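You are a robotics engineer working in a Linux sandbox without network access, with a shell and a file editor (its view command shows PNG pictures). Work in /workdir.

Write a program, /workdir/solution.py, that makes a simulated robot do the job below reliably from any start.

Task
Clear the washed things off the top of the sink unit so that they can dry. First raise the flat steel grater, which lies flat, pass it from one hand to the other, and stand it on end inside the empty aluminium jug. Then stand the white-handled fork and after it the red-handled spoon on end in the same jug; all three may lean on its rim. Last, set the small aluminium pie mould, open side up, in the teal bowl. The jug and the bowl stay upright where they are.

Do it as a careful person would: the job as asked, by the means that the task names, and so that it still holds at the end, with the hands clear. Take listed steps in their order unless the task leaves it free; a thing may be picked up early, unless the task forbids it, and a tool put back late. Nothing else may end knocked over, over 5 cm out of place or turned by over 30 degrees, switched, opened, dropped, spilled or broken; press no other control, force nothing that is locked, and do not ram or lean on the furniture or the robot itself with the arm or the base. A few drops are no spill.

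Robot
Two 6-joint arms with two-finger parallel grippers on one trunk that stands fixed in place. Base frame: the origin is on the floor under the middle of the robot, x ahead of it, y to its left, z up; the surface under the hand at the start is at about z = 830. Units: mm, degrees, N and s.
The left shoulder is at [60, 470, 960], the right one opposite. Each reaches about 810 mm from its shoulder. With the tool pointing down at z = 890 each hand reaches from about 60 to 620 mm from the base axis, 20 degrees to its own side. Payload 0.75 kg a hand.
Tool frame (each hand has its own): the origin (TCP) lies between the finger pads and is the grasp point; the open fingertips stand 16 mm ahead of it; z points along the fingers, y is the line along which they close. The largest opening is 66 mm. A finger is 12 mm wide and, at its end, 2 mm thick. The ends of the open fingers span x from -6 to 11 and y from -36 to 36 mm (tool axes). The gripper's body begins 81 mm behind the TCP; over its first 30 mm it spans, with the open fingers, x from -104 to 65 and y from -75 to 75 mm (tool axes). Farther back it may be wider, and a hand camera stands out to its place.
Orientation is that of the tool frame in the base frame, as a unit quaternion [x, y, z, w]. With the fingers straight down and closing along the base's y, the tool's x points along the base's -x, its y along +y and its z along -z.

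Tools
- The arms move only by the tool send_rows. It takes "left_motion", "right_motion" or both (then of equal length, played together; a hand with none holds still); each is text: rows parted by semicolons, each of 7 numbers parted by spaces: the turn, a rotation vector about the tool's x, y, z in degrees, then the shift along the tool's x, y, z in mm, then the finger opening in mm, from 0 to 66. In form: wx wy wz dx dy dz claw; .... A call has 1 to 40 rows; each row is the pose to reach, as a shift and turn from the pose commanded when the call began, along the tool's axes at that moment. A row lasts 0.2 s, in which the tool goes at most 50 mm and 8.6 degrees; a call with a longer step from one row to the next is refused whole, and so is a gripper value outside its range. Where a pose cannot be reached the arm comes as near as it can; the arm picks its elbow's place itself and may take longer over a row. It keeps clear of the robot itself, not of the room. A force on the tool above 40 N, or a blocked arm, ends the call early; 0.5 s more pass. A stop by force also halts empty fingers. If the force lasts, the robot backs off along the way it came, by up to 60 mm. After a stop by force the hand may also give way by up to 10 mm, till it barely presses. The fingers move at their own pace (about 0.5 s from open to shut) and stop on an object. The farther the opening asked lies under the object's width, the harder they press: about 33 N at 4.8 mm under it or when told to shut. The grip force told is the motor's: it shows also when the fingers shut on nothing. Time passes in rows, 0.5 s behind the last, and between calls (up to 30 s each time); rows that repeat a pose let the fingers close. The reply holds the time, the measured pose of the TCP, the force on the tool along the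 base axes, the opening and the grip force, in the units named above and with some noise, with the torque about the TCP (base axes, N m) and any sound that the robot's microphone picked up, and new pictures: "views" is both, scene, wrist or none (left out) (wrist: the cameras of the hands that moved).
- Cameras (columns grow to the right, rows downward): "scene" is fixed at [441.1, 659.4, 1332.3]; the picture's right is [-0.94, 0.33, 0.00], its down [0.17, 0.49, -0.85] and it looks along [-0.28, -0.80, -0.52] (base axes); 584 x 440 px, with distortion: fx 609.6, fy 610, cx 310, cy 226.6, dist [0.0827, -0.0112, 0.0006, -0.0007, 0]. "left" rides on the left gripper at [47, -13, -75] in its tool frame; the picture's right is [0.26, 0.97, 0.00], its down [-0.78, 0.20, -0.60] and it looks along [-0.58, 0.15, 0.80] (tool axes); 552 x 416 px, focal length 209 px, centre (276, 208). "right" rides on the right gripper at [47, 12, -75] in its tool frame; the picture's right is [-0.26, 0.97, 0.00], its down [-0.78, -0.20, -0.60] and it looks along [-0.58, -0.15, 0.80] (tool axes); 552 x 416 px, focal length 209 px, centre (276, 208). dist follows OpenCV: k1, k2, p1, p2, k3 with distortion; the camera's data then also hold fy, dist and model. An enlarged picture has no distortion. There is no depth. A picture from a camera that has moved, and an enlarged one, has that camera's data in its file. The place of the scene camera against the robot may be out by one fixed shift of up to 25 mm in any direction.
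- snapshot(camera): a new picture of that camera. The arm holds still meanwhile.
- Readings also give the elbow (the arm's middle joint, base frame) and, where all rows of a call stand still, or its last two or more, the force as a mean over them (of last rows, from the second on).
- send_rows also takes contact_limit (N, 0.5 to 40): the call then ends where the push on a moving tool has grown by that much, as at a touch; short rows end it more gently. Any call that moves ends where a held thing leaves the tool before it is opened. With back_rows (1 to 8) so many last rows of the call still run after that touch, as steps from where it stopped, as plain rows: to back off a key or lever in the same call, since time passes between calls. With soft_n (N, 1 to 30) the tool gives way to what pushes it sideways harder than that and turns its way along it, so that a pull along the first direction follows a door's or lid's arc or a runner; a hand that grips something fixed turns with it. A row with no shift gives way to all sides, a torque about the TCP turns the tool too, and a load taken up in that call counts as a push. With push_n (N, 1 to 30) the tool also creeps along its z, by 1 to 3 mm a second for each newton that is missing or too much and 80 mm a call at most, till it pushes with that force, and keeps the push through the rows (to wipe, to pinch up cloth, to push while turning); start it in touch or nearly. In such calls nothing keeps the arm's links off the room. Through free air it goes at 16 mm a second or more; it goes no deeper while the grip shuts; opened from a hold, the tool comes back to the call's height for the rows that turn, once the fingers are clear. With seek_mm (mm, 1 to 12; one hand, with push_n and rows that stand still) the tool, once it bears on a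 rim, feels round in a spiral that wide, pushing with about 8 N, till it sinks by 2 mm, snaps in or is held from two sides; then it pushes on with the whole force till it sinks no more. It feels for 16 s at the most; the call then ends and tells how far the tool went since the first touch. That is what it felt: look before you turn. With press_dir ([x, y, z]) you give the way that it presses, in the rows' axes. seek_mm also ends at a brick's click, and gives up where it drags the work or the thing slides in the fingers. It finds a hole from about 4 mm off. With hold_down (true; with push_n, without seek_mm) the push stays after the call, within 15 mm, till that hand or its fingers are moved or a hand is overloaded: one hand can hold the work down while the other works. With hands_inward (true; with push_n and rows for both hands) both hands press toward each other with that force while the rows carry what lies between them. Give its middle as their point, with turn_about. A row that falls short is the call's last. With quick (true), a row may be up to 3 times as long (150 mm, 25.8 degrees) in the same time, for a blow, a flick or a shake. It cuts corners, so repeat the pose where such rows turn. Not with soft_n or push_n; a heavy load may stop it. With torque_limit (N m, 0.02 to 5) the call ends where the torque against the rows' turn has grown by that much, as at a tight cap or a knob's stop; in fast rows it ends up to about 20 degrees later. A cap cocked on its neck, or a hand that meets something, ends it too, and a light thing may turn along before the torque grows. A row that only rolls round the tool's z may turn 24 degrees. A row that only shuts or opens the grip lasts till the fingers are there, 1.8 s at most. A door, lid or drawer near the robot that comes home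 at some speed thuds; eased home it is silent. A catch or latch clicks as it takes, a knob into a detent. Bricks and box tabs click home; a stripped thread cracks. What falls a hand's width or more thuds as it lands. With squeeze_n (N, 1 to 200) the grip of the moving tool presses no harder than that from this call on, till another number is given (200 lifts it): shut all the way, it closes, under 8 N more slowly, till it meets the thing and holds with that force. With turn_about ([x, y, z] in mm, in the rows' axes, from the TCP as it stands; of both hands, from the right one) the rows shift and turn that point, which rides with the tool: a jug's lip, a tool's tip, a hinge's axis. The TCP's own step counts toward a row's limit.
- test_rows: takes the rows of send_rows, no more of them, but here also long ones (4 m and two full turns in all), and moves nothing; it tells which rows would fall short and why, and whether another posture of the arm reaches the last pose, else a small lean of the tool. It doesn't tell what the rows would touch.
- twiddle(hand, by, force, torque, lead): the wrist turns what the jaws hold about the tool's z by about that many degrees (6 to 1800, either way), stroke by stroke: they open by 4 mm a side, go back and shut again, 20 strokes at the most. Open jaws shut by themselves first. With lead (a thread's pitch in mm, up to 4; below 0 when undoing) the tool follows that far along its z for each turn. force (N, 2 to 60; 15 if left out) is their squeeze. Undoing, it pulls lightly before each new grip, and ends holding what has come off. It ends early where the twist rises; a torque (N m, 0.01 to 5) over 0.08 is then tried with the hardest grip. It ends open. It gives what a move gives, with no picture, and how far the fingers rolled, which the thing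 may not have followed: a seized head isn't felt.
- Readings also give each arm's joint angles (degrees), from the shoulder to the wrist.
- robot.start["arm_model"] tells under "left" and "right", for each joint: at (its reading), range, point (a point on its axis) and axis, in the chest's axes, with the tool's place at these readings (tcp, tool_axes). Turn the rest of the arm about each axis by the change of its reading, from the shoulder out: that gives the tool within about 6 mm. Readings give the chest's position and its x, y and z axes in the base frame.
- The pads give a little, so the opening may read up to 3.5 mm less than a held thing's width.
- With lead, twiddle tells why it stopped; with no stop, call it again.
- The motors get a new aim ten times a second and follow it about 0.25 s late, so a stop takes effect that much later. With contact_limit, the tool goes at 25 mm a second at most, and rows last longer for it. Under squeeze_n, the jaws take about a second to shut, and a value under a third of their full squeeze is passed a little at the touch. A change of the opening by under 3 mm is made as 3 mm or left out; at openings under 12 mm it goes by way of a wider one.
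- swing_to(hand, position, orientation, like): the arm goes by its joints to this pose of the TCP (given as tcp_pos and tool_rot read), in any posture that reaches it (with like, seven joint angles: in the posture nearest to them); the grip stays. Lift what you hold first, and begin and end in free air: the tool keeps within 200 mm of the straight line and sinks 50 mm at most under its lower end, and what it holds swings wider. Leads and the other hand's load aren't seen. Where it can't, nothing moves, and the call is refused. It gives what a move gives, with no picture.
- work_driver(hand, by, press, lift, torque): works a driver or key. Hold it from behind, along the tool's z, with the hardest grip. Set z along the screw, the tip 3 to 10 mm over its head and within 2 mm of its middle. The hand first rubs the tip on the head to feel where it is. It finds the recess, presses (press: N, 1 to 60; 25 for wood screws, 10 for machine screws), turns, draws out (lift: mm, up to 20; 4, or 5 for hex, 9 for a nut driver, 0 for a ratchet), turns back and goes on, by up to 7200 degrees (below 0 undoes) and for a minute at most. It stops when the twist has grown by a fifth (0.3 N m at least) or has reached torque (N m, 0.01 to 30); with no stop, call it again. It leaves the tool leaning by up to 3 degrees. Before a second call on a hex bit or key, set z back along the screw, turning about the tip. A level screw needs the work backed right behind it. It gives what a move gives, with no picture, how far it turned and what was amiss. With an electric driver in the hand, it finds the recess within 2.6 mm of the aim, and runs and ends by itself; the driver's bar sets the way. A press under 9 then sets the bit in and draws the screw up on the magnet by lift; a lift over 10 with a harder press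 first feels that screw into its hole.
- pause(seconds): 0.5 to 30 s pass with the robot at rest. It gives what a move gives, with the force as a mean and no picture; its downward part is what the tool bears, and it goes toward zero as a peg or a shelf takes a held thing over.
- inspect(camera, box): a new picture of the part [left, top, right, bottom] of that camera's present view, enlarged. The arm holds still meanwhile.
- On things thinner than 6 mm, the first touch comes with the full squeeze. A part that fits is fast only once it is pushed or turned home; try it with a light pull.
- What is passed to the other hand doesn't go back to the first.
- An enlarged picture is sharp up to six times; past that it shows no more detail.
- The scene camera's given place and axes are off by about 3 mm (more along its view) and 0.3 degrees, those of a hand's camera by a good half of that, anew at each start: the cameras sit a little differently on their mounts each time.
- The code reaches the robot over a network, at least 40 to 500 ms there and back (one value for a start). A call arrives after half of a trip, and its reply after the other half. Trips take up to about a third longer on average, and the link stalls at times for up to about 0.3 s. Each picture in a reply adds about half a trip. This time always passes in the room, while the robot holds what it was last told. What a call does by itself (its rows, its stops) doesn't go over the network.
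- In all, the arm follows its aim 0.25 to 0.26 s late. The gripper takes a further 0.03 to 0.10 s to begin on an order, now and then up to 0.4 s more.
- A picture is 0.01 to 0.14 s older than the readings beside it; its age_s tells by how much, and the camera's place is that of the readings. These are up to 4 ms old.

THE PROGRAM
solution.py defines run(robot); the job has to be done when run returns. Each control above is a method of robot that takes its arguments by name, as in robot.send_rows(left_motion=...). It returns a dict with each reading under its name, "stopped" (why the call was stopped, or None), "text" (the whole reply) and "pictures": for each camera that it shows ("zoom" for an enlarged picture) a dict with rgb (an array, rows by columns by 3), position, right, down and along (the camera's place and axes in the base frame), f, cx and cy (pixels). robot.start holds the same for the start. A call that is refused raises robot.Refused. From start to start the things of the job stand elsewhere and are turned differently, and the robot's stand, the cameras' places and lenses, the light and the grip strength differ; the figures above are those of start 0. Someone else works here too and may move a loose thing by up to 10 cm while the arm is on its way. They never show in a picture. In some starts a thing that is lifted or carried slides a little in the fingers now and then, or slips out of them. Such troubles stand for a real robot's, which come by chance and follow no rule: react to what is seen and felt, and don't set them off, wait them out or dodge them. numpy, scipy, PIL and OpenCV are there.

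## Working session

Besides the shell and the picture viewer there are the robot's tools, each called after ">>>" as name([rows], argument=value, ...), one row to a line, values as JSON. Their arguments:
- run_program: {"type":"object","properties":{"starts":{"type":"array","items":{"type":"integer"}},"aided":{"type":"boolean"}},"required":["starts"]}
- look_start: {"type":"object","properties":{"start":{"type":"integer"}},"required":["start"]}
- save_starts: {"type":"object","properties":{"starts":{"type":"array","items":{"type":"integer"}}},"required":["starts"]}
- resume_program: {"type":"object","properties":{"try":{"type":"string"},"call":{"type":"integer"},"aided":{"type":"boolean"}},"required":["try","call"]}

Start 0 reads:
t: 0.0
left_tcp_pos: [289.2, 26.1, 1050.8]
left_tool_rot: [0.0, 1.0, 0.006, -0.003]
left_ft_force: [1.4, -0.5, 0.4]
left_moment: [0.01, 0.0, -0.02]
left_finger_gap: 65.9
left_gripper_force: 0.1
left_joint angles: [62.7, 32.2, 0.0, 44.6, 0.0, 104.1, 62.6]
left_elbow: [156.1, 283.0, 1182.0]
right_tcp_pos: [323.0, -266.2, 1097.8]
right_tool_rot: [0.0, 1.0, -0.004, -0.003]
right_ft_force: [0.4, -0.1, -0.3]
right_moment: [0.02, -0.01, 0.03]
right_finger_gap: 65.9
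right_gripper_force: 0.0
right_joint angles: [37.8, -4.3, 0.0, 87.8, -0.1, 97.1, 37.7]
right_elbow: [89.0, -447.0, 1264.0]
chest position: [0.1, -0.0, 959.8]
chest axes: [[1.0, -0.0002, 0.0], [0.0002, 1.0, 0.0], [0.0, 0.0, 1.0]]
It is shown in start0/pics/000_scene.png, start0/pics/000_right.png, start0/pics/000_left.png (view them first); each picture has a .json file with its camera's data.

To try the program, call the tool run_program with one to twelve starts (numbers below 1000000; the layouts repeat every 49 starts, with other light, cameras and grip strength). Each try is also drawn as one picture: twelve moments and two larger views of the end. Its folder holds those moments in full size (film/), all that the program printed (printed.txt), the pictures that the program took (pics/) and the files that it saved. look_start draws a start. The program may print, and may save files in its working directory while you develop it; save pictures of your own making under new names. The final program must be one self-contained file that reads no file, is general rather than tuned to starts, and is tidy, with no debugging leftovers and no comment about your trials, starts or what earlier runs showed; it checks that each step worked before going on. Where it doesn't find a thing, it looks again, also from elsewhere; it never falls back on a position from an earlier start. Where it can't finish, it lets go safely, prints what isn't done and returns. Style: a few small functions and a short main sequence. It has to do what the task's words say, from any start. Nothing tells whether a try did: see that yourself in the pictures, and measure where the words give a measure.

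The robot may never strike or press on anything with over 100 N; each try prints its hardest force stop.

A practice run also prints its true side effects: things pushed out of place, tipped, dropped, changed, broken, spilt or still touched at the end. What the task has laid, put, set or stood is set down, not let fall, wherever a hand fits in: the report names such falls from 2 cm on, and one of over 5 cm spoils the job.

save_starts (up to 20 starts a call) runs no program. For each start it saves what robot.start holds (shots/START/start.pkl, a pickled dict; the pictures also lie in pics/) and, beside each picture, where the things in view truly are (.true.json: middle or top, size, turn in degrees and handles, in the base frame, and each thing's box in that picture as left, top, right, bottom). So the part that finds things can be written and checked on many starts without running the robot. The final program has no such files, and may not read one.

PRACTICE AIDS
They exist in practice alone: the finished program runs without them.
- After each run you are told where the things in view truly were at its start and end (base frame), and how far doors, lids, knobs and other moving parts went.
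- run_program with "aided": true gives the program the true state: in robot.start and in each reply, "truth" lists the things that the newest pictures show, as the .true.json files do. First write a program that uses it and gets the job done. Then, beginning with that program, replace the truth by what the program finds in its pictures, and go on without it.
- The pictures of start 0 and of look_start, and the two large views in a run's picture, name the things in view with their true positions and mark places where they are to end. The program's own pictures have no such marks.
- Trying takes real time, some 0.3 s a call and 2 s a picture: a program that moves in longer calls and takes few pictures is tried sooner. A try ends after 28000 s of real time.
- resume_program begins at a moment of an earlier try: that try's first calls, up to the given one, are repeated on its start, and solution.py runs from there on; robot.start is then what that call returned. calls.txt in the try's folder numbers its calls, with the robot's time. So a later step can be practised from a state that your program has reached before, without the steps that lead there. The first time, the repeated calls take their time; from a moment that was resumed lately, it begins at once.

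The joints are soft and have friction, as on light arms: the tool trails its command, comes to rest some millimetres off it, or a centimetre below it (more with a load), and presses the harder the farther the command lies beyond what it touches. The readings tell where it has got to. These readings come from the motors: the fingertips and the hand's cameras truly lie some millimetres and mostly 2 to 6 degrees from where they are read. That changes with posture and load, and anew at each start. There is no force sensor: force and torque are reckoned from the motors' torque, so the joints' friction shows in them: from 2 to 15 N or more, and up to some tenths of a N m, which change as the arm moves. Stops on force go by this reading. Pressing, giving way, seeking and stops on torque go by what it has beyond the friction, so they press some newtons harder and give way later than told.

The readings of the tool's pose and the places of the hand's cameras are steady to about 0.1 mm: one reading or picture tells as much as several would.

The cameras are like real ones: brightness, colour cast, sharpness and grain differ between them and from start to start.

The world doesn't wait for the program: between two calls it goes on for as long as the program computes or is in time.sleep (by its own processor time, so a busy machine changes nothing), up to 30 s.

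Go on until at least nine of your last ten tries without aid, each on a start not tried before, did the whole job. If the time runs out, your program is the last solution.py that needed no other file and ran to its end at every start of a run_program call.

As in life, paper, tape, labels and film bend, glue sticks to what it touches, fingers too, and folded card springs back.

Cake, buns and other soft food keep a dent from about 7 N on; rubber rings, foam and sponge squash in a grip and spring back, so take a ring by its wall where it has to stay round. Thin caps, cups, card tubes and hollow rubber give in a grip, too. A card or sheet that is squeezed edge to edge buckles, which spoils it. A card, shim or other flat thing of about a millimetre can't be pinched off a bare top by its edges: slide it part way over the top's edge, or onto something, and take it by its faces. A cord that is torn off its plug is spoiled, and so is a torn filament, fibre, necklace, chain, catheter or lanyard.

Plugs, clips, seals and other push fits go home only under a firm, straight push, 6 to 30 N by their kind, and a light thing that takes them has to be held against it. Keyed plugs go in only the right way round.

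```bash
cd /workdir; ls -laR . | head -50; cat start0/pics/*.json; nproc; free -g; python3 -c "import cv2, numpy, scipy; print(cv2.__version__, numpy.__version__, scipy.__version__)"; pip list 2>/dev/null
```

```text
.:
total 16
drwxr-xr-x  4 agent agent 4096 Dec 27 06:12 .
drwxr-xr-x 22 root  root  4096 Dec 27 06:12 ..
drwxr-xr-x  2 agent agent 4096 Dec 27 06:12 pics
drwxr-xr-x  3 agent agent 4096 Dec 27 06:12 start0

./pics:
total 8
drwxr-xr-x 2 agent agent 4096 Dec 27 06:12 .
drwxr-xr-x 4 agent agent 4096 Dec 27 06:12 ..

./start0:
total 12
drwxr-xr-x 3 agent agent 4096 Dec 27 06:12 .
drwxr-xr-x 4 agent agent 4096 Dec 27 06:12 ..
drwxr-xr-x 2 agent agent 4096 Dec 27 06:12 pics

./start0/pics:
total 1072
drwxr-xr-x 2 agent agent   4096 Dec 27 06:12 .
drwxr-xr-x 3 agent agent   4096 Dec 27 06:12 ..
-rw-r--r-- 1 agent agent    194 Jan  1  1970 000_left.json
-rw-r--r-- 1 agent agent 351971 Jan  1  1970 000_left.png
-rw-r--r-- 1 agent agent    199 Jan  1  1970 000_right.json
-rw-r--r-- 1 agent agent 333697 Jan  1  1970 000_right.png
-rw-r--r-- 1 agent agent    275 Jan  1  1970 000_scene.json
-rw-r--r-- 1 agent agent 387985 Jan  1  1970 000_scene.png
{"position": [241.8, 13.0, 1126.0], "right": [-0.2569, 0.9663, 0.0142], "down": [0.7793, 0.1985, 0.5944], "along": [0.5716, 0.1637, -0.804], "f": 208.9, "cx": 276.0, "cy": 208.0, "age_s": 0.029}{"position": [276.6, -253.4, 1174.4], "right": [0.2539, 0.9671, -0.0092], "down": [0.7802, -0.1992, 0.5929], "along": [0.5716, -0.1577, -0.8052], "f": 208.9, "cx": 276.0, "cy": 208.0, "age_s": 0.034}{"position": [441.1, 659.4, 1332.3], "right": [-0.9434, 0.3316, 0.0], "down": [0.1739, 0.4947, -0.8515], "along": [-0.2824, -0.8033, -0.5244], "f": 609.6, "cx": 310.0, "cy": 226.6, "fy": 610.0, "dist": [0.0827, -0.0112, 0.0006, -0.0007, 0],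 "model": "radial", "age_s": 0.047}2
               total        used        free      shared  buff/cache   available
Mem:               3           0           3           0           0           3
Swap:              0           0           0
4.12.0 2.3.5 1.16.1
```

View /workdir/start0/pics/000_scene.png

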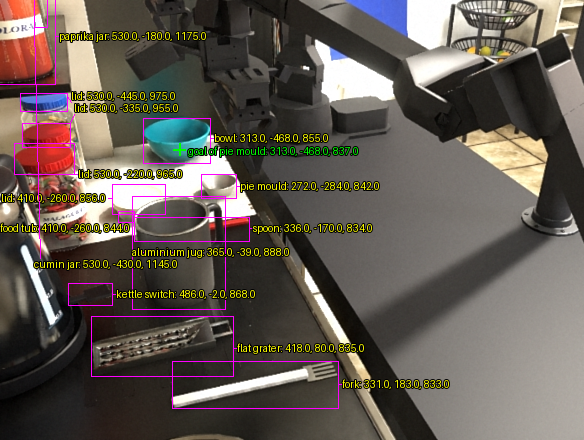

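View /workdir/start0/pics/000_right.png

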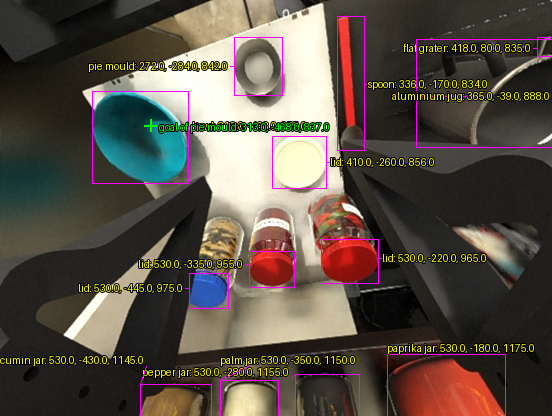

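View /workdir/start0/pics/000_left.png

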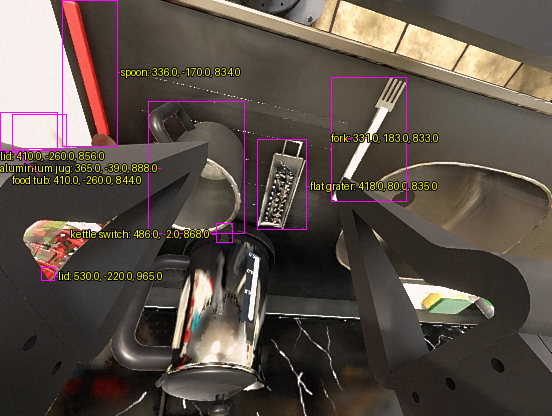

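>>> save_starts(starts=[0,1,2,3,4,5,6,7,8,9,10,11,12,13,14,15,16,17,18,19])

```text
shots/0: start.pkl, pics/000_scene.true.json, pics/000_right.true.json, pics/000_left.true.json
shots/1: start.pkl, pics/000_scene.true.json, pics/000_right.true.json, pics/000_left.true.json
shots/2: start.pkl, pics/000_scene.true.json, pics/000_right.true.json, pics/000_left.true.json
shots/3: start.pkl, pics/000_scene.true.json, pics/000_right.true.json, pics/000_left.true.json
shots/4: start.pkl, pics/000_scene.true.json, pics/000_right.true.json, pics/000_left.true.json
shots/5: start.pkl, pics/000_scene.true.json, pics/000_right.true.json, pics/000_left.true.json
shots/6: start.pkl, pics/000_scene.true.json, pics/000_right.true.json, pics/000_left.true.json
shots/7: start.pkl, pics/000_scene.true.json, pics/000_right.true.json, pics/000_left.true.json
shots/8: start.pkl, pics/000_scene.true.json, pics/000_right.true.json, pics/000_left.true.json
shots/9: start.pkl, pics/000_scene.true.json, pics/000_right.true.json, pics/000_left.true.json
shots/10: start.pkl, pics/000_scene.true.json, pics/000_right.true.json, pics/000_left.true.json
shots/11: start.pkl, pics/000_scene.true.json, pics/000_right.true.json, pics/000_left.true.json
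shots/12: start.pkl, pics/000_scene.true.json, pics/000_right.true.json, pics/000_left.true.json
shots/13: start.pkl, pics/000_scene.true.json, pics/000_right.true.json, pics/000_left.true.json
shots/14: start.pkl, pics/000_scene.true.json, pics/000_right.true.json, pics/000_left.true.json
shots/15: start.pkl, pics/000_scene.true.json, pics/000_right.true.json, pics/000_left.true.json
shots/16: start.pkl, pics/000_scene.true.json, pics/000_right.true.json, pics/000_left.true.json
shots/17: start.pkl, pics/000_scene.true.json, pics/000_right.true.json, pics/000_left.true.json
shots/18: start.pkl, pics/000_scene.true.json, pics/000_right.true.json, pics/000_left.true.json
shots/19: start.pkl, pics/000_scene.true.json, pics/000_right.true.json, pics/000_left.true.json
```

>>> look_start(start=1)

```text
t: 0.0
left_tcp_pos: [288.0, 39.0, 1075.9]
left_tool_rot: [0.001, 1.0, 0.007, -0.004]
left_ft_force: [-0.6, 0.2, -0.6]
left_moment: [-0.04, -0.01, 0.01]
left_finger_gap: 66.0
left_gripper_force: 0.1
left_joint angles: [62.1, 30.5, 0.0, 42.7, 0.0, 107.7, 62.0]
left_elbow: [155.0, 290.1, 1187.8]
right_tcp_pos: [348.5, -292.6, 1112.0]
right_tool_rot: [0.0, 1.0, -0.003, -0.004]
right_ft_force: [0.0, -0.4, 0.3]
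right_moment: [-0.03, 0.01, 0.02]
right_finger_gap: 66.0
right_gripper_force: 0.0
right_joint angles: [31.7, -2.8, 0.0, 83.3, -0.1, 100.1, 31.6]
right_elbow: [98.0, -445.9, 1263.1]
chest position: [0.1, 0.0, 960.1]
chest axes: [[1.0, 0.0, 0.0], [0.0, 1.0, 0.0], [0.0, 0.0, 1.0]]
pictures: runs/002_start1/pics/000_scene.png, runs/002_start1/pics/000_right.png, runs/002_start1/pics/000_left.png
```

```bash
cd /workdir; ls -R shots/0 runs; cat shots/0/pics/000_scene.true.json; echo; python3 -c "
import pickle
s=pickle.load(open('shots/0/start.pkl','rb'))
for k,v in s.items():
    if k=='pictures':
        for c,p in v.items(): print(c,{a:(b if a!='rgb' else b.shape) for a,b in p.items()})
    else: print(k,':',v)
"; python3 -m pip list 2>/dev/null; python3 --version
```

```text
runs:
002_start1

runs/002_start1:
pics

runs/002_start1/pics:
000_left.json
000_left.png
000_right.json
000_right.png
000_scene.json
000_scene.png

shots/0:
pics
start.pkl

shots/0/pics:
000_left.json
000_left.png
000_left.true.json
000_right.json
000_right.png
000_right.true.json
000_scene.json
000_scene.png
000_scene.true.json
{"time_s": 0.0, "things": [{"name": "flat grater", "centre": [418.0, 80.0, 835.0], "size": [48.0, 10.0, 164.0], "yaw": -90.0, "tilt": 90, "foot_top_z": [830.0, 840.0], "box": [91, 316, 233, 376]}, {"name": "fork", "centre": [331.0, 183.0, 833.0], "size": [185.0, 24.0, 7.0], "yaw": 177.0, "tilt": 0, "foot_top_z": [830.0, 837.0], "box": [172, 361, 338, 408]}, {"name": "spoon", "centre": [336.0, -170.0, 834.0], "size": [172.0, 36.0, 7.0], "yaw": 0.0, "tilt": 0, "foot_top_z": [830.0, 837.0], "box": [134, 217, 249, 241]}, {"name": "pie mould", "centre": [272.0, -284.0, 842.0], "size": [62.0, 54.0, 23.0], "yaw": 31.0, "tilt": 0, "foot_top_z": [830.0, 853.0], "box": [201, 174, 236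, 198]}, {"name": "bowl", "centre": [313.0, -468.0, 855.0], "size": [124.0, 118.0, 51.0], "yaw": 165.0, "tilt": 0, "foot_top_z": [830.0, 881.0], "box": [143, 118, 210, 163]}, {"name": "aluminium jug", "centre": [365.0, -39.0, 888.0], "size": [130.0, 94.0, 115.0], "yaw": -151.0, "tilt": 0, "foot_top_z": [830.0, 945.0], "box": [132, 196, 225, 309]}, {"name": "pepper jar", "centre": [530.0, -280.0, 1155.0], "size": [52.0, 52.0, 110.0], "yaw": -100.0, "tilt": 0, "foot_top_z": [1100.0, 1210.0]}, {"name": "palm jar", "centre": [530.0, -350.0, 1150.0], "size": [52.0, 52.0, 100.0], "yaw": -40.0, "tilt": 0, "foot_top_z": [1100.0, 1200.0]}, {"name": "paprika jar", "centre": [530.0, -180.0, 1175.0], "size": [90.0, 90.0, 150.0], "yaw": -160.0, "tilt": 0, "foot_top_z": [1100.0, 1250.0], "box": [-4, -11, 55, 84]}, {"name": "lid", "centre": [530.0, -220.0, 965.0], "size": [77.0, 76.0, 13.0], "yaw": -160.0, "tilt": 0, "foot_top_z": [958.0, 971.0], "box": [14, 143, 74, 174]}, {"name": "lid", "centre": [410.0, -260.0, 856.0], "size": [86.0, 86.0, 10.0], "yaw": -90.0, "tilt": 0, "foot_top_z": [851.0, 861.0], "box": [112, 184, 165, 214]}, {"name": "lid", "centre": [530.0, -335.0, 955.0], "size": [68.0, 68.0, 13.0], "yaw": -100.0, "tilt": 0, "foot_top_z": [948.0, 961.0], "box": [22, 123, 70, 147]}, {"name": "cumin jar", "centre": [530.0, -430.0, 1145.0], "size": [68.0, 68.0, 90.0], "yaw": 20.0, "tilt": 0, "foot_top_z": [1100.0, 1190.0], "box": [34, -10, 47, 27]}, {"name": "kettle switch", "centre": [486.0, -2.0, 868.0], "handles": [[481.0, -3.0, 872.0]], "moves": "turns", "axis": [0.17, -0.99, 0.0], "pivot": [525.0, 4.0, 868.0], "now": 0.0, "shut_open": [0.0, 14.0], "box": [68, 283, 112, 305]}, {"name": "food tub", "centre": [410.0, -260.0, 844.0], "size": [78.0, 78.0, 27.0], "yaw": -90.0, "tilt":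 0, "foot_top_z": [830.0, 857.0], "box": [118, 211, 134, 222]}, {"name": "lid", "centre": [530.0, -445.0, 975.0], "size": [72.0, 71.0, 13.0], "yaw": -40.0, "tilt": 0, "foot_top_z": [968.0, 981.0], "box": [20, 93, 67, 111]}]}
stopped : None
text : t: 0.0
left_tcp_pos: [289.2, 26.1, 1050.8]
left_tool_rot: [0.0, 1.0, 0.006, -0.003]
left_ft_force: [1.4, -0.5, 0.4]
left_moment: [0.01, 0.0, -0.02]
left_finger_gap: 65.9
left_gripper_force: 0.1
left_joint angles: [62.7, 32.2, 0.0, 44.6, 0.0, 104.1, 62.6]
left_elbow: [156.1, 283.0, 1182.0]
right_tcp_pos: [323.0, -266.2, 1097.8]
right_tool_rot: [0.0, 1.0, -0.004, -0.003]
right_ft_force: [0.4, -0.1, -0.3]
right_moment: [0.02, -0.01, 0.03]
right_finger_gap: 65.9
right_gripper_force: 0.0
right_joint angles: [37.8, -4.3, 0.0, 87.8, -0.1, 97.1, 37.7]
right_elbow: [89.0, -447.0, 1264.0]
chest position: [0.1, -0.0, 959.8]
chest axes: [[1.0, -0.0002, 0.0], [0.0002, 1.0, 0.0], [0.0, 0.0, 1.0]]
t : 0.0
left_tcp_pos : [289.2, 26.1, 1050.8]
left_tool_rot : [0.0, 1.0, 0.006, -0.003]
left_ft_force : [1.4, -0.5, 0.4]
left_moment : [0.01, 0.0, -0.02]
left_finger_gap : 65.9
left_gripper_force : 0.1
left_joint angles : [62.7, 32.2, 0.0, 44.6, 0.0, 104.1, 62.6]
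left_elbow : [156.1, 283.0, 1182.0]
right_tcp_pos : [323.0, -266.2, 1097.8]
right_tool_rot : [0.0, 1.0, -0.004, -0.003]
right_ft_force : [0.4, -0.1, -0.3]
right_moment : [0.02, -0.01, 0.03]
right_finger_gap : 65.9
right_gripper_force : 0.0
right_joint angles : [37.8, -4.3, 0.0, 87.8, -0.1, 97.1, 37.7]
right_elbow : [89.0, -447.0, 1264.0]
chest position : [0.1, -0.0, 959.8]
chest axes : [[1.0, -0.0002, 0.0], [0.0002, 1.0, 0.0], [0.0, 0.0, 1.0]]
scene {'position': array([ 441.1,  659.4, 1332.3]), 'right': array([-0.9434,  0.3316,  0.    ]), 'down': array([ 0.1739,  0.4947, -0.8515]), 'along': array([-0.2824, -0.8033, -0.5244]), 'f': 609.6, 'cx': 310.0, 'cy': 226.6, 'fy': 610.0, 'dist': array([ 0.0827, -0.0112,  0.0006, -0.0007,  0.    ]), 'model': 'radial', 'age_s': 0.047, 'rgb': (440, 584, 3)}
right {'position': array([ 276.6, -253.4, 1174.4]), 'right': array([ 0.2539,  0.9671, -0.0092]), 'down': array([ 0.7802, -0.1992,  0.5929]), 'along': array([ 0.5716, -0.1577, -0.8052]), 'f': 208.9, 'cx': 276.0, 'cy': 208.0, 'age_s': 0.034, 'rgb': (416, 552, 3)}
left {'position': array([ 241.8,   13. , 1126. ]), 'right': array([-0.2569,  0.9663,  0.0142]), 'down': array([0.7793, 0.1985, 0.5944]), 'along': array([ 0.5716,  0.1637, -0.804 ]), 'f': 208.9, 'cx': 276.0, 'cy': 208.0, 'age_s': 0.029, 'rgb': (416, 552, 3)}
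arm_model : {'left': {'at': [62.71, 32.21, 0.0, 44.57, 0.01, 104.06, 62.65], 'range': [[-175.0, 175.0], [-104.0, 70.0], [0.0, 0.0], [2.0, 178.0], [-175.0, 175.0], [-105.0, 126.0], [-175.0, 175.0]], 'point': [[60.0, 470.0, -48.1], [60.0, 470.0, 0.0], [60.0, 470.0, 0.0], [156.4, 283.1, 222.1], [245.7, 110.1, 267.8], [290.4, 23.6, 290.7], [289.6, 24.9, 185.9]], 'axis': [[0.0, 0.0, -1.0], [0.8887, 0.4586, 0.0], [0.0, 0.0, 0.0], [0.8887, 0.4586, 0.0], [-0.4464, 0.8651, -0.2286], [0.8887, 0.4585, -0.0002], [0.0069, -0.0129, 0.9999]], 'slides': [False, False, False, False, False, False, False], 'tcp': [289.1, 26.1, 90.9], 'tool_axes': [[-1.0, 0.0002, 0.0061], [0.0003, 0.9999, 0.0129], [-0.0061, 0.0129, -0.9999]]}, 'right': {'at': [37.8, -4.32, 0.0, 87.81, -0.07, 97.12, 37.69], 'range': [[-175.0, 175.0], [-104.0, 70.0], [0.0, 0.0], [2.0, 178.0], [-175.0, 175.0], [-105.0, 126.0], [-175.0, 175.0]], 'point': [[60.0, -470.0, -48.0], [60.0, -470.0, 0.0], [60.0, -470.0, 0.0], [89.0, -447.5, 303.6], [246.1, -325.7, 326.3], [324.6, -264.8, 337.7], [323.8, -265.6, 232.9]], 'axis': [[0.0, 0.0, 1.0], [-0.6129, 0.7902, 0.0], [0.0, 0.0, 0.0], [-0.6129, 0.7902, 0.0], [0.7851, 0.6089, 0.1135], [-0.6128, 0.7903, -0.0012], [-0.0076, -0.0074, -0.9999]], 'slides': [False, False, False, False, False, False, False], 'tcp': [323.1, -266.3, 137.9], 'tool_axes': [[-1.0, -0.0009, 0.0068], [-0.001, 1.0, -0.0074], [-0.0068, -0.0074, -1.0]]}}
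Python 3.13.15
```

>>> save_starts(starts=[20,21,22,23,24,25,26,27,28,29,30,31,32,33,34,35,36,37,38])

```text
shots/20: start.pkl, pics/000_scene.true.json, pics/000_right.true.json, pics/000_left.true.json
shots/21: start.pkl, pics/000_scene.true.json, pics/000_right.true.json, pics/000_left.true.json
shots/22: start.pkl, pics/000_scene.true.json, pics/000_right.true.json, pics/000_left.true.json
shots/23: start.pkl, pics/000_scene.true.json, pics/000_right.true.json, pics/000_left.true.json
shots/24: start.pkl, pics/000_scene.true.json, pics/000_right.true.json, pics/000_left.true.json
shots/25: start.pkl, pics/000_scene.true.json, pics/000_right.true.json, pics/000_left.true.json
shots/26: start.pkl, pics/000_scene.true.json, pics/000_right.true.json, pics/000_left.true.json
shots/27: start.pkl, pics/000_scene.true.json, pics/000_right.true.json, pics/000_left.true.json
shots/28: start.pkl, pics/000_scene.true.json, pics/000_right.true.json, pics/000_left.true.json
shots/29: start.pkl, pics/000_scene.true.json, pics/000_right.true.json, pics/000_left.true.json
shots/30: start.pkl, pics/000_scene.true.json, pics/000_right.true.json, pics/000_left.true.json
shots/31: start.pkl, pics/000_scene.true.json, pics/000_right.true.json, pics/000_left.true.json
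shots/32: start.pkl, pics/000_scene.true.json, pics/000_right.true.json, pics/000_left.true.json
shots/33: start.pkl, pics/000_scene.true.json, pics/000_right.true.json, pics/000_left.true.json
shots/34: start.pkl, pics/000_scene.true.json, pics/000_right.true.json, pics/000_left.true.json
shots/35: start.pkl, pics/000_scene.true.json, pics/000_right.true.json, pics/000_left.true.json
shots/36: start.pkl, pics/000_scene.true.json, pics/000_right.true.json, pics/000_left.true.json
shots/37: start.pkl, pics/000_scene.true.json, pics/000_right.true.json, pics/000_left.true.json
shots/38: start.pkl, pics/000_scene.true.json, pics/000_right.true.json, pics/000_left.true.json
```

```bash
cd /workdir; cat > tools_list.py <<'E'
import json,pickle,glob,os,sys
for s in range(0,49):
    if not os.path.exists(f'shots/{s}'): continue
    th={}
    for c in ['scene','left','right']:
        for t in json.load(open(f'shots/{s}/pics/000_{c}.true.json'))['things']:
            th.setdefault(t['name'] if t['name']!='lid' else 'lid%d'%t['centre'][1],t)
    st=pickle.load(open(f'shots/{s}/start.pkl','rb'))
    o=f'{s:2d} '
    for n in ['flat grater','fork','spoon','pie mould','bowl','aluminium jug','food tub']:
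        t=th.get(n)
        o+=f"{n.split()[-1][:4]} {t['centre'][0]:.0f},{t['centre'][1]:.0f},{t['centre'][2]:.0f} y{t['yaw']:.0f} | " if t else n+' NONE | '
    print(o)
    if len(sys.argv)>1:
        print('    ',[ (n,th[n]['size'],th[n]['tilt']) for n in ['flat grater','fork','spoon','pie mould','bowl','aluminium jug'] if n in th])
        print('    ',st['left_tcp_pos'],st['right_tcp_pos'],st['chest position'],st['pictures']['scene']['position'],st['pictures']['scene']['along'],st['pictures']['scene']['f'],st['pictures']['left']['f'], th.get('kettle switch',{}).get('centre'))
E
python3 tools_list.py; python3 tools_list.py 1 | head -45
```

```text
 0 grat 418,80,835 y-90 | fork 331,183,833 y177 | spoo 336,-170,834 y0 | moul 272,-284,842 y31 | bowl 313,-468,855 y165 | jug 365,-39,888 y-151 | tub 410,-260,844 y-90 | 
 1 grat 468,80,835 y-90 | fork 430,182,833 y149 | spoo 380,-169,834 y176 | moul 308,-237,842 y-178 | bowl 399,-441,855 y-91 | jug 334,-41,888 y-171 | tub 460,-260,844 y-90 | 
 2 grat 418,80,835 y-90 | fork 340,170,833 y0 | spoo 336,-170,834 y0 | moul 296,-278,842 y24 | bowl 346,-475,855 y120 | jug 302,-37,888 y160 | tub 410,-260,844 y-90 | 
 3 grat 468,80,835 y-90 | fork 420,182,833 y-176 | spoo 386,-170,834 y0 | moul 342,-249,842 y-143 | bowl 396,-421,855 y-21 | jug 390,-39,888 y18 | tub 460,-260,844 y-90 | 
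 4 grat 468,80,835 y-90 | fork 392,160,833 y177 | spoo 386,-170,834 y0 | moul 319,-251,842 y16 | bowl 345,-397,855 y-108 | jug 359,-82,888 y-1 | tub 460,-260,844 y-90 | 
 5 grat 418,30,835 y-90 | fork 362,86,833 y-1 | spoo 367,-207,834 y-172 | moul 258,-380,842 y-13 | bowl 379,-530,855 y-75 | aluminium jug NONE | tub 410,-310,844 y-90 | 
 6 grat 418,80,835 y-90 | fork 342,157,833 y4 | spoo 330,-145,834 y-178 | moul 269,-254,842 y170 | bowl 298,-434,855 y-97 | jug 373,-33,888 y-28 | tub 410,-260,844 y-90 | 
 7 grat 418,80,835 y-90 | fork 341,177,833 y-166 | spoo 336,-170,834 y0 | moul 263,-267,842 y17 | bowl 317,-469,855 y61 | jug 370,-37,888 y136 | food tub NONE | 
 8 grat 418,80,835 y-90 | fork 375,181,833 y-149 | spoo 368,-167,834 y164 | moul 289,-285,842 y-89 | bowl 324,-483,855 y117 | jug 330,-40,888 y-3 | tub 410,-260,844 y-90 | 
 9 grat 468,30,835 y-90 | fork 312,137,833 y-77 | spoo 411,-215,834 y2 | moul 330,-346,842 y127 | bowl 370,-518,855 y171 | aluminium jug NONE | tub 460,-310,844 y-90 | 
10 grat 418,80,835 y-90 | fork 369,159,833 y-179 | spoo 353,-166,834 y4 | moul 273,-284,842 y98 | bowl 382,-425,855 y-100 | jug 361,-45,888 y-102 | food tub NONE | 
11 grat 418,80,835 y-90 | fork 290,143,833 y-101 | spoo 336,-170,834 y0 | moul 264,-254,842 y0 | bowl 371,-418,855 y-105 | jug 365,-58,888 y53 | tub 410,-260,844 y-90 | 
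12 grat 418,80,835 y-90 | fork 284,170,833 y-75 | spoo 338,-183,834 y0 | moul 293,-246,842 y-1 | bowl 357,-472,855 y53 | jug 339,-58,888 y13 | food tub NONE | 
13 grat 418,30,835 y-90 | fork 361,142,833 y162 | spoo 336,-220,834 y0 | moul 296,-288,842 y15 | bowl 277,-450,855 y88 | jug 298,-121,888 y-157 | food tub NONE | 
14 grat 468,80,835 y-90 | fork 419,148,833 y3 | spoo 368,-176,834 y-3 | moul 354,-279,842 y-8 | bowl 332,-395,855 y-173 | jug 358,-89,888 y-180 | tub 460,-260,844 y-90 | 
15 grat 468,30,835 y-90 | fork 462,136,833 y-3 | spoo 386,-220,834 y0 | moul 356,-295,842 y-100 | bowl 347,-480,855 y-54 | jug 353,-108,888 y110 | tub 460,-310,844 y-90 | 
16 grat 418,30,835 y-90 | fork 290,77,833 y-94 | spoo 336,-220,834 y0 | moul 270,-290,842 y-88 | bowl 306,-512,855 y-108 | jug 350,-130,888 y-171 | tub 410,-310,844 y-90 | 
17 grat 418,80,835 y-90 | fork 365,170,833 y162 | spoo 269,-99,834 y88 | moul 263,-316,842 y121 | bowl 303,-448,855 y88 | jug 386,-102,888 y-87 | food tub NONE | 
18 grat 418,30,835 y-90 | fork 319,137,833 y24 | spoo 259,-167,834 y-101 | moul 284,-307,842 y178 | bowl 334,-442,855 y166 | jug 389,-85,888 y-69 | food tub NONE | 
19 grat 418,80,835 y-90 | fork 352,162,833 y163 | spoo 336,-170,834 y0 | moul 272,-289,842 y-104 | bowl 282,-418,855 y-9 | jug 279,-57,888 y-124 | food tub NONE | 
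20 grat 418,80,835 y-90 | fork 365,189,833 y-14 | spoo 356,-178,834 y-172 | moul 298,-277,842 y55 | bowl 378,-413,855 y173 | jug 363,-86,888 y-177 | food tub NONE | 
21 grat 468,80,835 y-90 | fork 506,203,833 y2 | spoo 379,-174,834 y-1 | moul 339,-258,842 y-134 | bowl 345,-460,855 y101 | jug 358,-27,888 y-24 | food tub NONE | 
22 grat 418,80,835 y-90 | fork 420,172,833 y176 | spoo 336,-170,834 y0 | moul 278,-241,842 y144 | bowl 333,-467,855 y9 | jug 364,-31,888 y-96 | tub 410,-260,844 y-90 | 
23 grat 418,80,835 y-90 | fork 433,167,833 y-5 | spoo 253,-99,834 y-96 | moul 283,-262,842 y-154 | bowl 359,-467,855 y52 | jug 374,-43,888 y95 | food tub NONE | 
24 grat 418,30,835 y-90 | fork 335,140,833 y17 | spoo 336,-220,834 y0 | moul 287,-367,842 y-57 | bowl 328,-499,855 y83 | jug 299,-116,888 y159 | food tub NONE | 
25 grat 418,80,835 y-90 | fork 353,176,833 y171 | spoo 353,-177,834 y-3 | moul 270,-311,842 y-70 | bowl 352,-450,855 y73 | jug 334,-53,888 y75 | food tub NONE | 
26 grat 418,80,835 y-90 | fork 291,158,833 y78 | spoo 336,-170,834 y0 | moul 327,-235,842 y-90 | bowl 327,-449,855 y-113 | jug 354,-68,888 y-4 | tub 410,-260,844 y-90 | 
27 grat 418,30,835 y-90 | fork 360,147,833 y174 | spoo 357,-200,834 y177 | moul 258,-306,842 y-119 | bowl 312,-526,855 y-139 | jug 348,-73,888 y-14 | food tub NONE | 
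28 grat 418,80,835 y-90 | fork 328,171,833 y176 | spoo 349,-159,834 y-176 | moul 289,-238,842 y21 | bowl 346,-473,855 y65 | jug 355,-33,888 y-23 | food tub NONE | 
29 grat 468,80,835 y-90 | fork 412,175,833 y-159 | spoo 386,-170,834 y0 | moul 360,-247,842 y48 | bowl 373,-495,855 y88 | jug 350,-42,888 y-100 | tub 460,-260,844 y-90 | 
30 grat 468,80,835 y-90 | fork 424,182,833 y-10 | spoo 417,-174,834 y171 | moul 334,-268,842 y-154 | bowl 403,-457,855 y171 | jug 417,-26,888 y173 | tub 460,-260,844 y-90 | 
31 grat 418,80,835 y-90 | fork 413,199,833 y168 | spoo 333,-147,834 y180 | moul 352,-350,842 y96 | bowl 313,-477,855 y175 | jug 289,-27,888 y98 | food tub NONE | 
32 grat 468,80,835 y-90 | fork 497,201,833 y-169 | spoo 386,-170,834 y0 | moul 330,-322,842 y-112 | bowl 368,-466,855 y173 | jug 449,-56,888 y-83 | food tub NONE | 
33 grat 418,80,835 y-90 | fork 477,177,833 y-13 | spoo 336,-170,834 y0 | moul 293,-244,842 y152 | bowl 335,-462,855 y109 | jug 392,-69,888 y-93 | tub 410,-260,844 y-90 | 
34 grat 418,80,835 y-90 | fork 427,177,833 y178 | spoo 370,-165,834 y171 | moul 281,-250,842 y146 | bowl 310,-426,855 y-156 | jug 324,-46,888 y-25 | food tub NONE | 
35 grat 468,30,835 y-90 | fork 482,112,833 y-3 | spoo 329,-192,834 y89 | moul 333,-335,842 y45 | bowl 386,-492,855 y129 | jug 437,-110,888 y66 | tub 460,-310,844 y-90 | 
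36 grat 418,80,835 y-90 | fork 352,161,833 y-14 | spoo 337,-180,834 y-178 | moul 292,-271,842 y15 | bowl 350,-403,855 y-155 | jug 315,-35,888 y97 | food tub NONE | 
37 grat 418,80,835 y-90 | fork 426,190,833 y-11 | spoo 336,-170,834 y0 | moul 280,-243,842 y-128 | bowl 321,-438,855 y119 | jug 298,-40,888 y-127 | food tub NONE | 
38 grat 418,80,835 y-90 | fork 346,183,833 y8 | spoo 336,-170,834 y0 | moul 283,-282,842 y25 | bowl 354,-423,855 y166 | jug 300,-42,888 y-150 | food tub NONE | 
 0 grat 418,80,835 y-90 | fork 331,183,833 y177 | spoo 336,-170,834 y0 | moul 272,-284,842 y31 | bowl 313,-468,855 y165 | jug 365,-39,888 y-151 | tub 410,-260,844 y-90 | 
     [('flat grater', [48.0, 10.0, 164.0], 90), ('fork', [185.0, 24.0, 7.0], 0), ('spoon', [172.0, 36.0, 7.0], 0), ('pie mould', [62.0, 54.0, 23.0], 0), ('bowl', [124.0, 118.0, 51.0], 0), ('aluminium jug', [130.0, 94.0, 115.0], 0)]
     [289.2, 26.1, 1050.8] [323.0, -266.2, 1097.8] [0.1, -0.0, 959.8] [ 441.1  659.4 1332.3] [-0.2824 -0.8033 -0.5244] 609.6 208.9 [486.0, -2.0, 868.0]
 1 grat 468,80,835 y-90 | fork 430,182,833 y149 | spoo 380,-169,834 y176 | moul 308,-237,842 y-178 | bowl 399,-441,855 y-91 | jug 334,-41,888 y-171 | tub 460,-260,844 y-90 | 
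     [('flat grater', [48.0, 10.0, 164.0], 90), ('fork', [185.0, 24.0, 7.0], 0), ('spoon', [172.0, 36.0, 7.0], 0), ('pie mould', [62.0, 54.0, 23.0], 0), ('bowl', [124.0, 118.0, 51.0], 0), ('aluminium jug', [130.0, 94.0, 115.0], 0)]
     [288.0, 39.0, 1075.9] [348.5, -292.6, 1112.0] [0.1, 0.0, 960.1] [  59.1  652.  1141.8] [ 0.3579 -0.8911 -0.2789] 609.6 208.9 None
 2 grat 418,80,835 y-90 | fork 340,170,833 y0 | spoo 336,-170,834 y0 | moul 296,-278,842 y24 | bowl 346,-475,855 y120 | jug 302,-37,888 y160 | tub 410,-260,844 y-90 | 
     [('flat grater', [48.0, 10.0, 164.0], 90), ('fork', [185.0, 24.0, 7.0], 0), ('spoon', [172.0, 36.0, 7.0], 0), ('pie mould', [62.0, 54.0, 23.0], 0), ('bowl', [124.0, 118.0, 51.0], 0), ('aluminium jug', [130.0, 94.0, 115.0], 0)]
     [288.1, 33.4, 1055.0] [326.4, -354.0, 1085.2] [0.2, -0.1, 960.1] [ 315.6  684.7 1266.6] [-0.0918 -0.9002 -0.4258] 609.6 208.9 [486.0, -2.0, 868.0]
 3 grat 468,80,835 y-90 | fork 420,182,833 y-176 | spoo 386,-170,834 y0 | moul 342,-249,842 y-143 | bowl 396,-421,855 y-21 | jug 390,-39,888 y18 | tub 460,-260,844 y-90 | 
     [('flat grater', [48.0, 10.0, 164.0], 90), ('fork', [185.0, 24.0, 7.0], 0), ('spoon', [172.0, 36.0, 7.0], 0), ('pie mould', [62.0, 54.0, 23.0], 0), ('bowl', [124.0, 118.0, 51.0], 0), ('aluminium jug', [130.0, 94.0, 115.0], 0)]
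     [284.7, 54.4, 1073.7] [343.7, -238.9, 1071.0] [0.1, 0.0, 960.0] [  45.4  649.6 1116.9] [ 0.3969 -0.8875 -0.2342] 609.6 208.9 None
 4 grat 468,80,835 y-90 | fork 392,160,833 y177 | spoo 386,-170,834 y0 | moul 319,-251,842 y16 | bowl 345,-397,855 y-108 | jug 359,-82,888 y-1 | tub 460,-260,844 y-90 | 
     [('flat grater', [48.0, 10.0, 164.0], 90), ('fork', [185.0, 24.0, 7.0], 0), ('spoon', [172.0, 36.0, 7.0], 0), ('pie mould', [62.0, 54.0, 23.0], 0), ('bowl', [124.0, 118.0, 51.0], 0), ('aluminium jug', [130.0, 94.0, 115.0], 0)]
     [348.3, 63.3, 1018.4] [407.4, -317.7, 1065.1] [-0.0, 0.1, 960.0] [-348.4 -472.9 1322.8] [ 0.7773  0.4827 -0.4035] 597.9 208.9 None
 5 grat 418,30,835 y-90 | fork 362,86,833 y-1 | spoo 367,-207,834 y-172 | moul 258,-380,842 y-13 | bowl 379,-530,855 y-75 | aluminium jug NONE | tub 410,-310,844 y-90 | 
     [('flat grater', [48.0, 10.0, 164.0], 90), ('fork', [185.0, 24.0, 7.0], 0), ('spoon', [172.0, 36.0, 7.0], 0), ('pie mould', [62.0, 54.0, 23.0], 0), ('bowl', [124.0, 118.0, 51.0], 0)]
     [299.0, 469.3, 1056.1] [369.0, -419.8, 1059.9] [-0.1, -0.0, 959.9] [-873.6 -634.2 1308. ] [ 0.9073  0.3429 -0.2434] 609.6 208.9 None
 6 grat 418,80,835 y-90 | fork 342,157,833 y4 | spoo 330,-145,834 y-178 | moul 269,-254,842 y170 | bowl 298,-434,855 y-97 | jug 373,-33,888 y-28 | tub 410,-260,844 y-90 | 
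     [('flat grater', [48.0, 10.0, 164.0], 90), ('fork', [185.0, 24.0, 7.0], 0), ('spoon', [172.0, 36.0, 7.0], 0), ('pie mould', [62.0, 54.0, 23.0], 0), ('bowl', [124.0, 118.0, 51.0], 0), ('aluminium jug', [130.0, 94.0, 115.0], 0)]
     [350.0, 53.8, 1018.4] [342.1, -241.5, 1091.6] [0.1, 0.1, 960.0] [ 287.1  636.7 1330.7] [-0.0466 -0.8757 -0.4805] 534.6 208.9 [486.0, -2.0, 868.0]
 7 grat 418,80,835 y-90 | fork 341,177,833 y-166 | spoo 336,-170,834 y0 | moul 263,-267,842 y17 | bowl 317,-469,855 y61 | jug 370,-37,888 y136 | food tub NONE | 
     [('flat grater', [48.0, 10.0, 164.0], 90), ('fork', [185.0, 24.0, 7.0], 0), ('spoon', [172.0, 36.0, 7.0], 0), ('pie mould', [62.0, 54.0, 23.0], 0), ('bowl', [124.0, 118.0, 51.0], 0), ('aluminium jug', [130.0, 94.0, 115.0], 0)]
     [353.8, 18.2, 1017.9] [337.3, -360.6, 1151.6] [-0.1, -0.1, 960.0] [ -75.8  593.  1296.8] [ 0.4237 -0.8259 -0.3719] 609.6 208.9 [486.0, -2.0, 868.0]
 8 grat 418,80,835 y-90 | fork 375,181,833 y-149 | spoo 368,-167,834 y164 | moul 289,-285,842 y-89 | bowl 324,-483,855 y117 | jug 330,-40,888 y-3 | tub 410,-260,844 y-90 | 
     [('flat grater', [48.0, 10.0, 164.0], 90), ('fork', [185.0, 24.0, 7.0], 0), ('spoon', [172.0, 36.0, 7.0], 0), ('pie mould', [62.0, 54.0, 23.0], 0), ('bowl', [124.0, 118.0, 51.0], 0), ('aluminium jug', [130.0, 94.0, 115.0], 0)]
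     [289.0, 30.4, 1061.8] [280.6, -216.8, 1134.4] [-0.2, -0.0, 960.0] [ 472.4  648.7 1294.3] [-0.3117 -0.8387 -0.4466] 533.3 208.9 [486.0, -2.0, 868.0]
 9 grat 468,30,835 y-90 | fork 312,137,833 y-77 | spoo 411,-215,834 y2 | moul 330,-346,842 y127 | bowl 370,-518,855 y171 | aluminium jug NONE | tub 460,-310,844 y-90 | 
     [('flat grater', [48.0, 10.0, 164.0], 90), ('fork', [185.0, 24.0, 7.0], 0), ('spoon', [172.0, 36.0, 7.0], 0), ('pie mould', [62.0, 54.0, 23.0], 0), ('bowl', [124.0, 118.0, 51.0], 0)]
     [403.4, 590.3, 1005.2] [314.8, -353.2, 1137.1] [0.1, -0.2, 960.1] [-550.4 -413.9 1391.8] [ 0.864   0.3064 -0.3995] 481.8 208.9 None
10 grat 418,80,835 y-90 | fork 369,159,833 y-179 | spoo 353,-166,834 y4 | moul 273,-284,842 y98 | bowl 382,-425,855 y-100 | jug 361,-45,888 y-102 | food tub NONE | 
     [('flat grater', [48.0, 10.0, 164.0], 90), ('fork', [185.0, 24.0, 7.0], 0), ('spoon', [172.0, 36.0, 7.0], 0), ('pie mould', [62.0, 54.0, 23.0], 0), ('bowl', [124.0, 118.0, 51.0], 0), ('aluminium jug', [130.0, 94.0, 115.0], 0)]
     [290.1, 5.1, 1018.5] [345.0, -287.0, 1115.7] [0.1, 0.2, 959.8] [ -14.9  997.7 1180.2] [ 0.2963 -0.9345 -0.197 ] 609.6 208.9 [486.0, -2.0, 868.0]
11 grat 418,80,835 y-90 | fork 290,143,833 y-101 | spoo 336,-170,834 y0 | moul 264,-254,842 y0 | bowl 371,-418,855 y-105 | jug 365,-58,888 y53 | tub 410,-260,844 y-90 | 
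     [('flat grater', [48.0, 10.0, 164.0], 90), ('fork', [185.0, 24.0, 7.0], 0), ('spoon', [172.0, 36.0, 7.0], 0), ('pie mould', [62.0, 54.0, 23.0], 0), ('bowl', [124.0, 118.0, 51.0], 0), ('aluminium jug', [130.0, 94.0, 115.0], 0)]
     [289.7, -3.5, 1017.4] [356.3, -296.0, 1105.7] [0.0, -0.1, 960.0] [ 251.4  660.2 1317.3] [-0.0309 -0.8639 -0.5027] 553.7 208.9 [486.0, -2.0, 868.0]
12 grat 418,80,835 y-90 | fork 284,170,833 y-75 | spoo 338,-183,834 y0 | moul 293,-246,842 y-1 | bowl 357,-472,855 y53 | jug 339,-58,888 y13 | food tub NONE | 
     [('flat grater', [48.0, 10.0, 164.0], 90), ('fork', [185.0, 24.0, 7.0], 0), ('spoon', [172.0, 36.0, 7.0], 0), ('pie mould', [62.0, 54.0, 23.0], 0), ('bowl', [124.0, 118.0, 51.0], 0), ('aluminium jug', [130.0, 94.0, 115.0], 0)]
     [352.6, 36.3, 1017.4] [331.1, -338.2, 1125.9] [0.1, 0.1, 960.1] [  -5.6  640.8 1313.5] [ 0.3342 -0.8098 -0.4822] 565.3 208.9 [486.0, -2.0, 868.0]
13 grat 418,30,835 y-90 | fork 361,142,833 y162 | spoo 336,-220,834 y0 | moul 296,-288,842 y15 | bowl 277,-450,855 y88 | jug 298,-121,888 y-157 | food tub NONE | 
     [('flat grater', [48.0, 10.0, 164.0], 90), ('fork', [185.0, 24.0, 7.0], 0), ('spoon', [172.0, 36.0, 7.0], 0), ('pie mould', [62.0, 54.0, 23.0], 0), ('bowl', [124.0, 118.0, 51.0], 0), ('aluminium jug', [130.0, 94.0, 115.0], 0)]
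     [289.7, -7.8, 1018.0] [320.9, -372.0, 1129.5] [-0.1, 0.0, 960.0] [-989.6 -895.4 1586.4] [ 0.7952  0.4819 -0.368 ] 609.6 208.9 [486.0, -52.0, 868.0]
14 grat 468,80,835 y-90 | fork 419,148,833 y3 | spoo 368,-176,834 y-3 | moul 354,-279,842 y-8 | bowl 332,-395,855 y-173 | jug 358,-89,888 y-180 | tub 460,-260,844 y-90 | 
     [('flat grater', [48.0, 10.0, 164.0], 90), ('fork', [185.0, 24.0, 7.0], 0), ('spoon', [172.0, 36.0, 7.0], 0), ('pie mould', [62.0, 54.0, 23.0], 0), ('bowl', [124.0, 118.0, 51.0], 0), ('aluminium jug', [130.0, 94.0, 115.0], 0)]
     [386.4, 630.3, 1006.6] [368.0, -311.4, 1097.2] [0.1, 0.0, 959.9] [-401.3 -483.6 1363.6] [ 0.7666  0.4894 -0.4158] 599.2 208.9 NoneTraceback (most recent call last):
  File "/workdir/tools_list.py", line 15, in <module>
    print('    ',[ (n,th[n]['size'],th[n]['tilt']) for n in ['flat grater','fork','spoon','pie mould','bowl','aluminium jug'] if n in th])
    ~~~~~^^^^^^^^^^^^^^^^^^^^^^^^^^^^^^^^^^^^^^^^^^^^^^^^^^^^^^^^^^^^^^^^^^^^^^^^^^^^^^^^^^^^^^^^^^^^^^^^^^^^^^^^^^^^^^^^^^^^^^^^^^^^^^^^^
BrokenPipeError: [Errno 32] Broken pipe
```

```bash
cd /workdir; cat > mont.py <<'E'
import sys,cv2,numpy as np
out=sys.argv[1]; cols=int(sys.argv[2]); sc=float(sys.argv[3]); fs=sys.argv[4:]
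ims=[cv2.imread(f) for f in fs]
h=max(i.shape[0] for i in ims); w=max(i.shape[1] for i in ims)
rows=(len(ims)+cols-1)//cols
M=np.zeros((rows*h,cols*w,3),np.uint8)
for k,i in enumerate(ims):
    M[k//cols*h:k//cols*h+i.shape[0],k%cols*w:k%cols*w+i.shape[1]]=i
    cv2.putText(M,'/'.join(fs[k].split('/')[-3:])[-34:],(k%cols*w+3,k//cols*h+14),0,0.5,(0,255,255),1)
if sc!=1: M=cv2.resize(M,None,fx=sc,fy=sc,interpolation=cv2.INTER_AREA if sc<1 else cv2.INTER_CUBIC)
cv2.imwrite(out,M)
E
mkdir -p v; python3 mont.py v/a.png 3 1 shots/{0,1,2,3,4,5,6,7,8}/pics/000_scene.png
```

```text
(no output)
```

View /workdir/v/a.png

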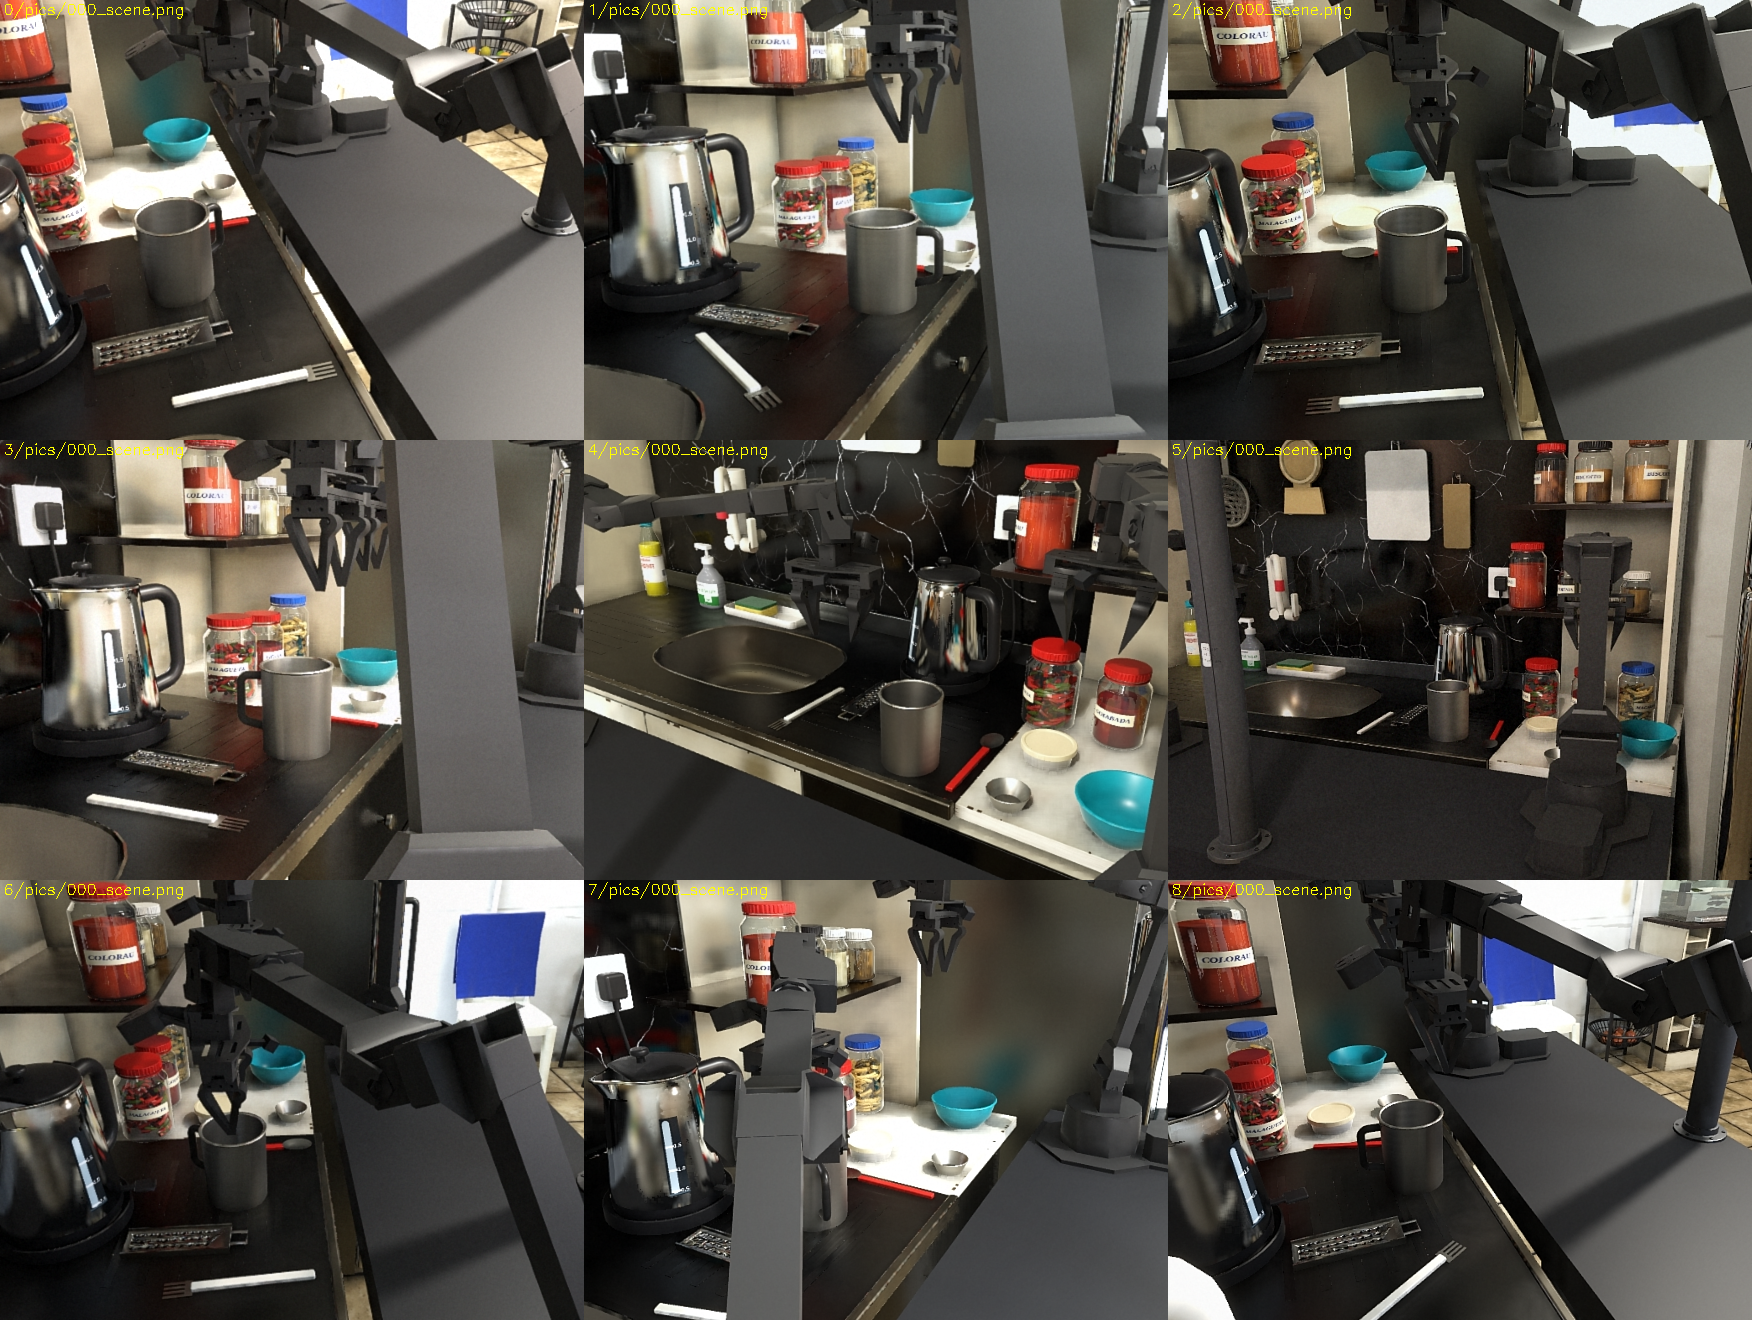

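```bash
cd /workdir; python3 mont.py v/a.png 3 1 shots/{1,2,3,4,5,6,7,8,9}/pics/000_left.png;  python3 mont.py v/b.png 3 1 shots/{1,2,3,4,5,6,7,8,9}/pics/000_right.png
```

```text
(no output)
```

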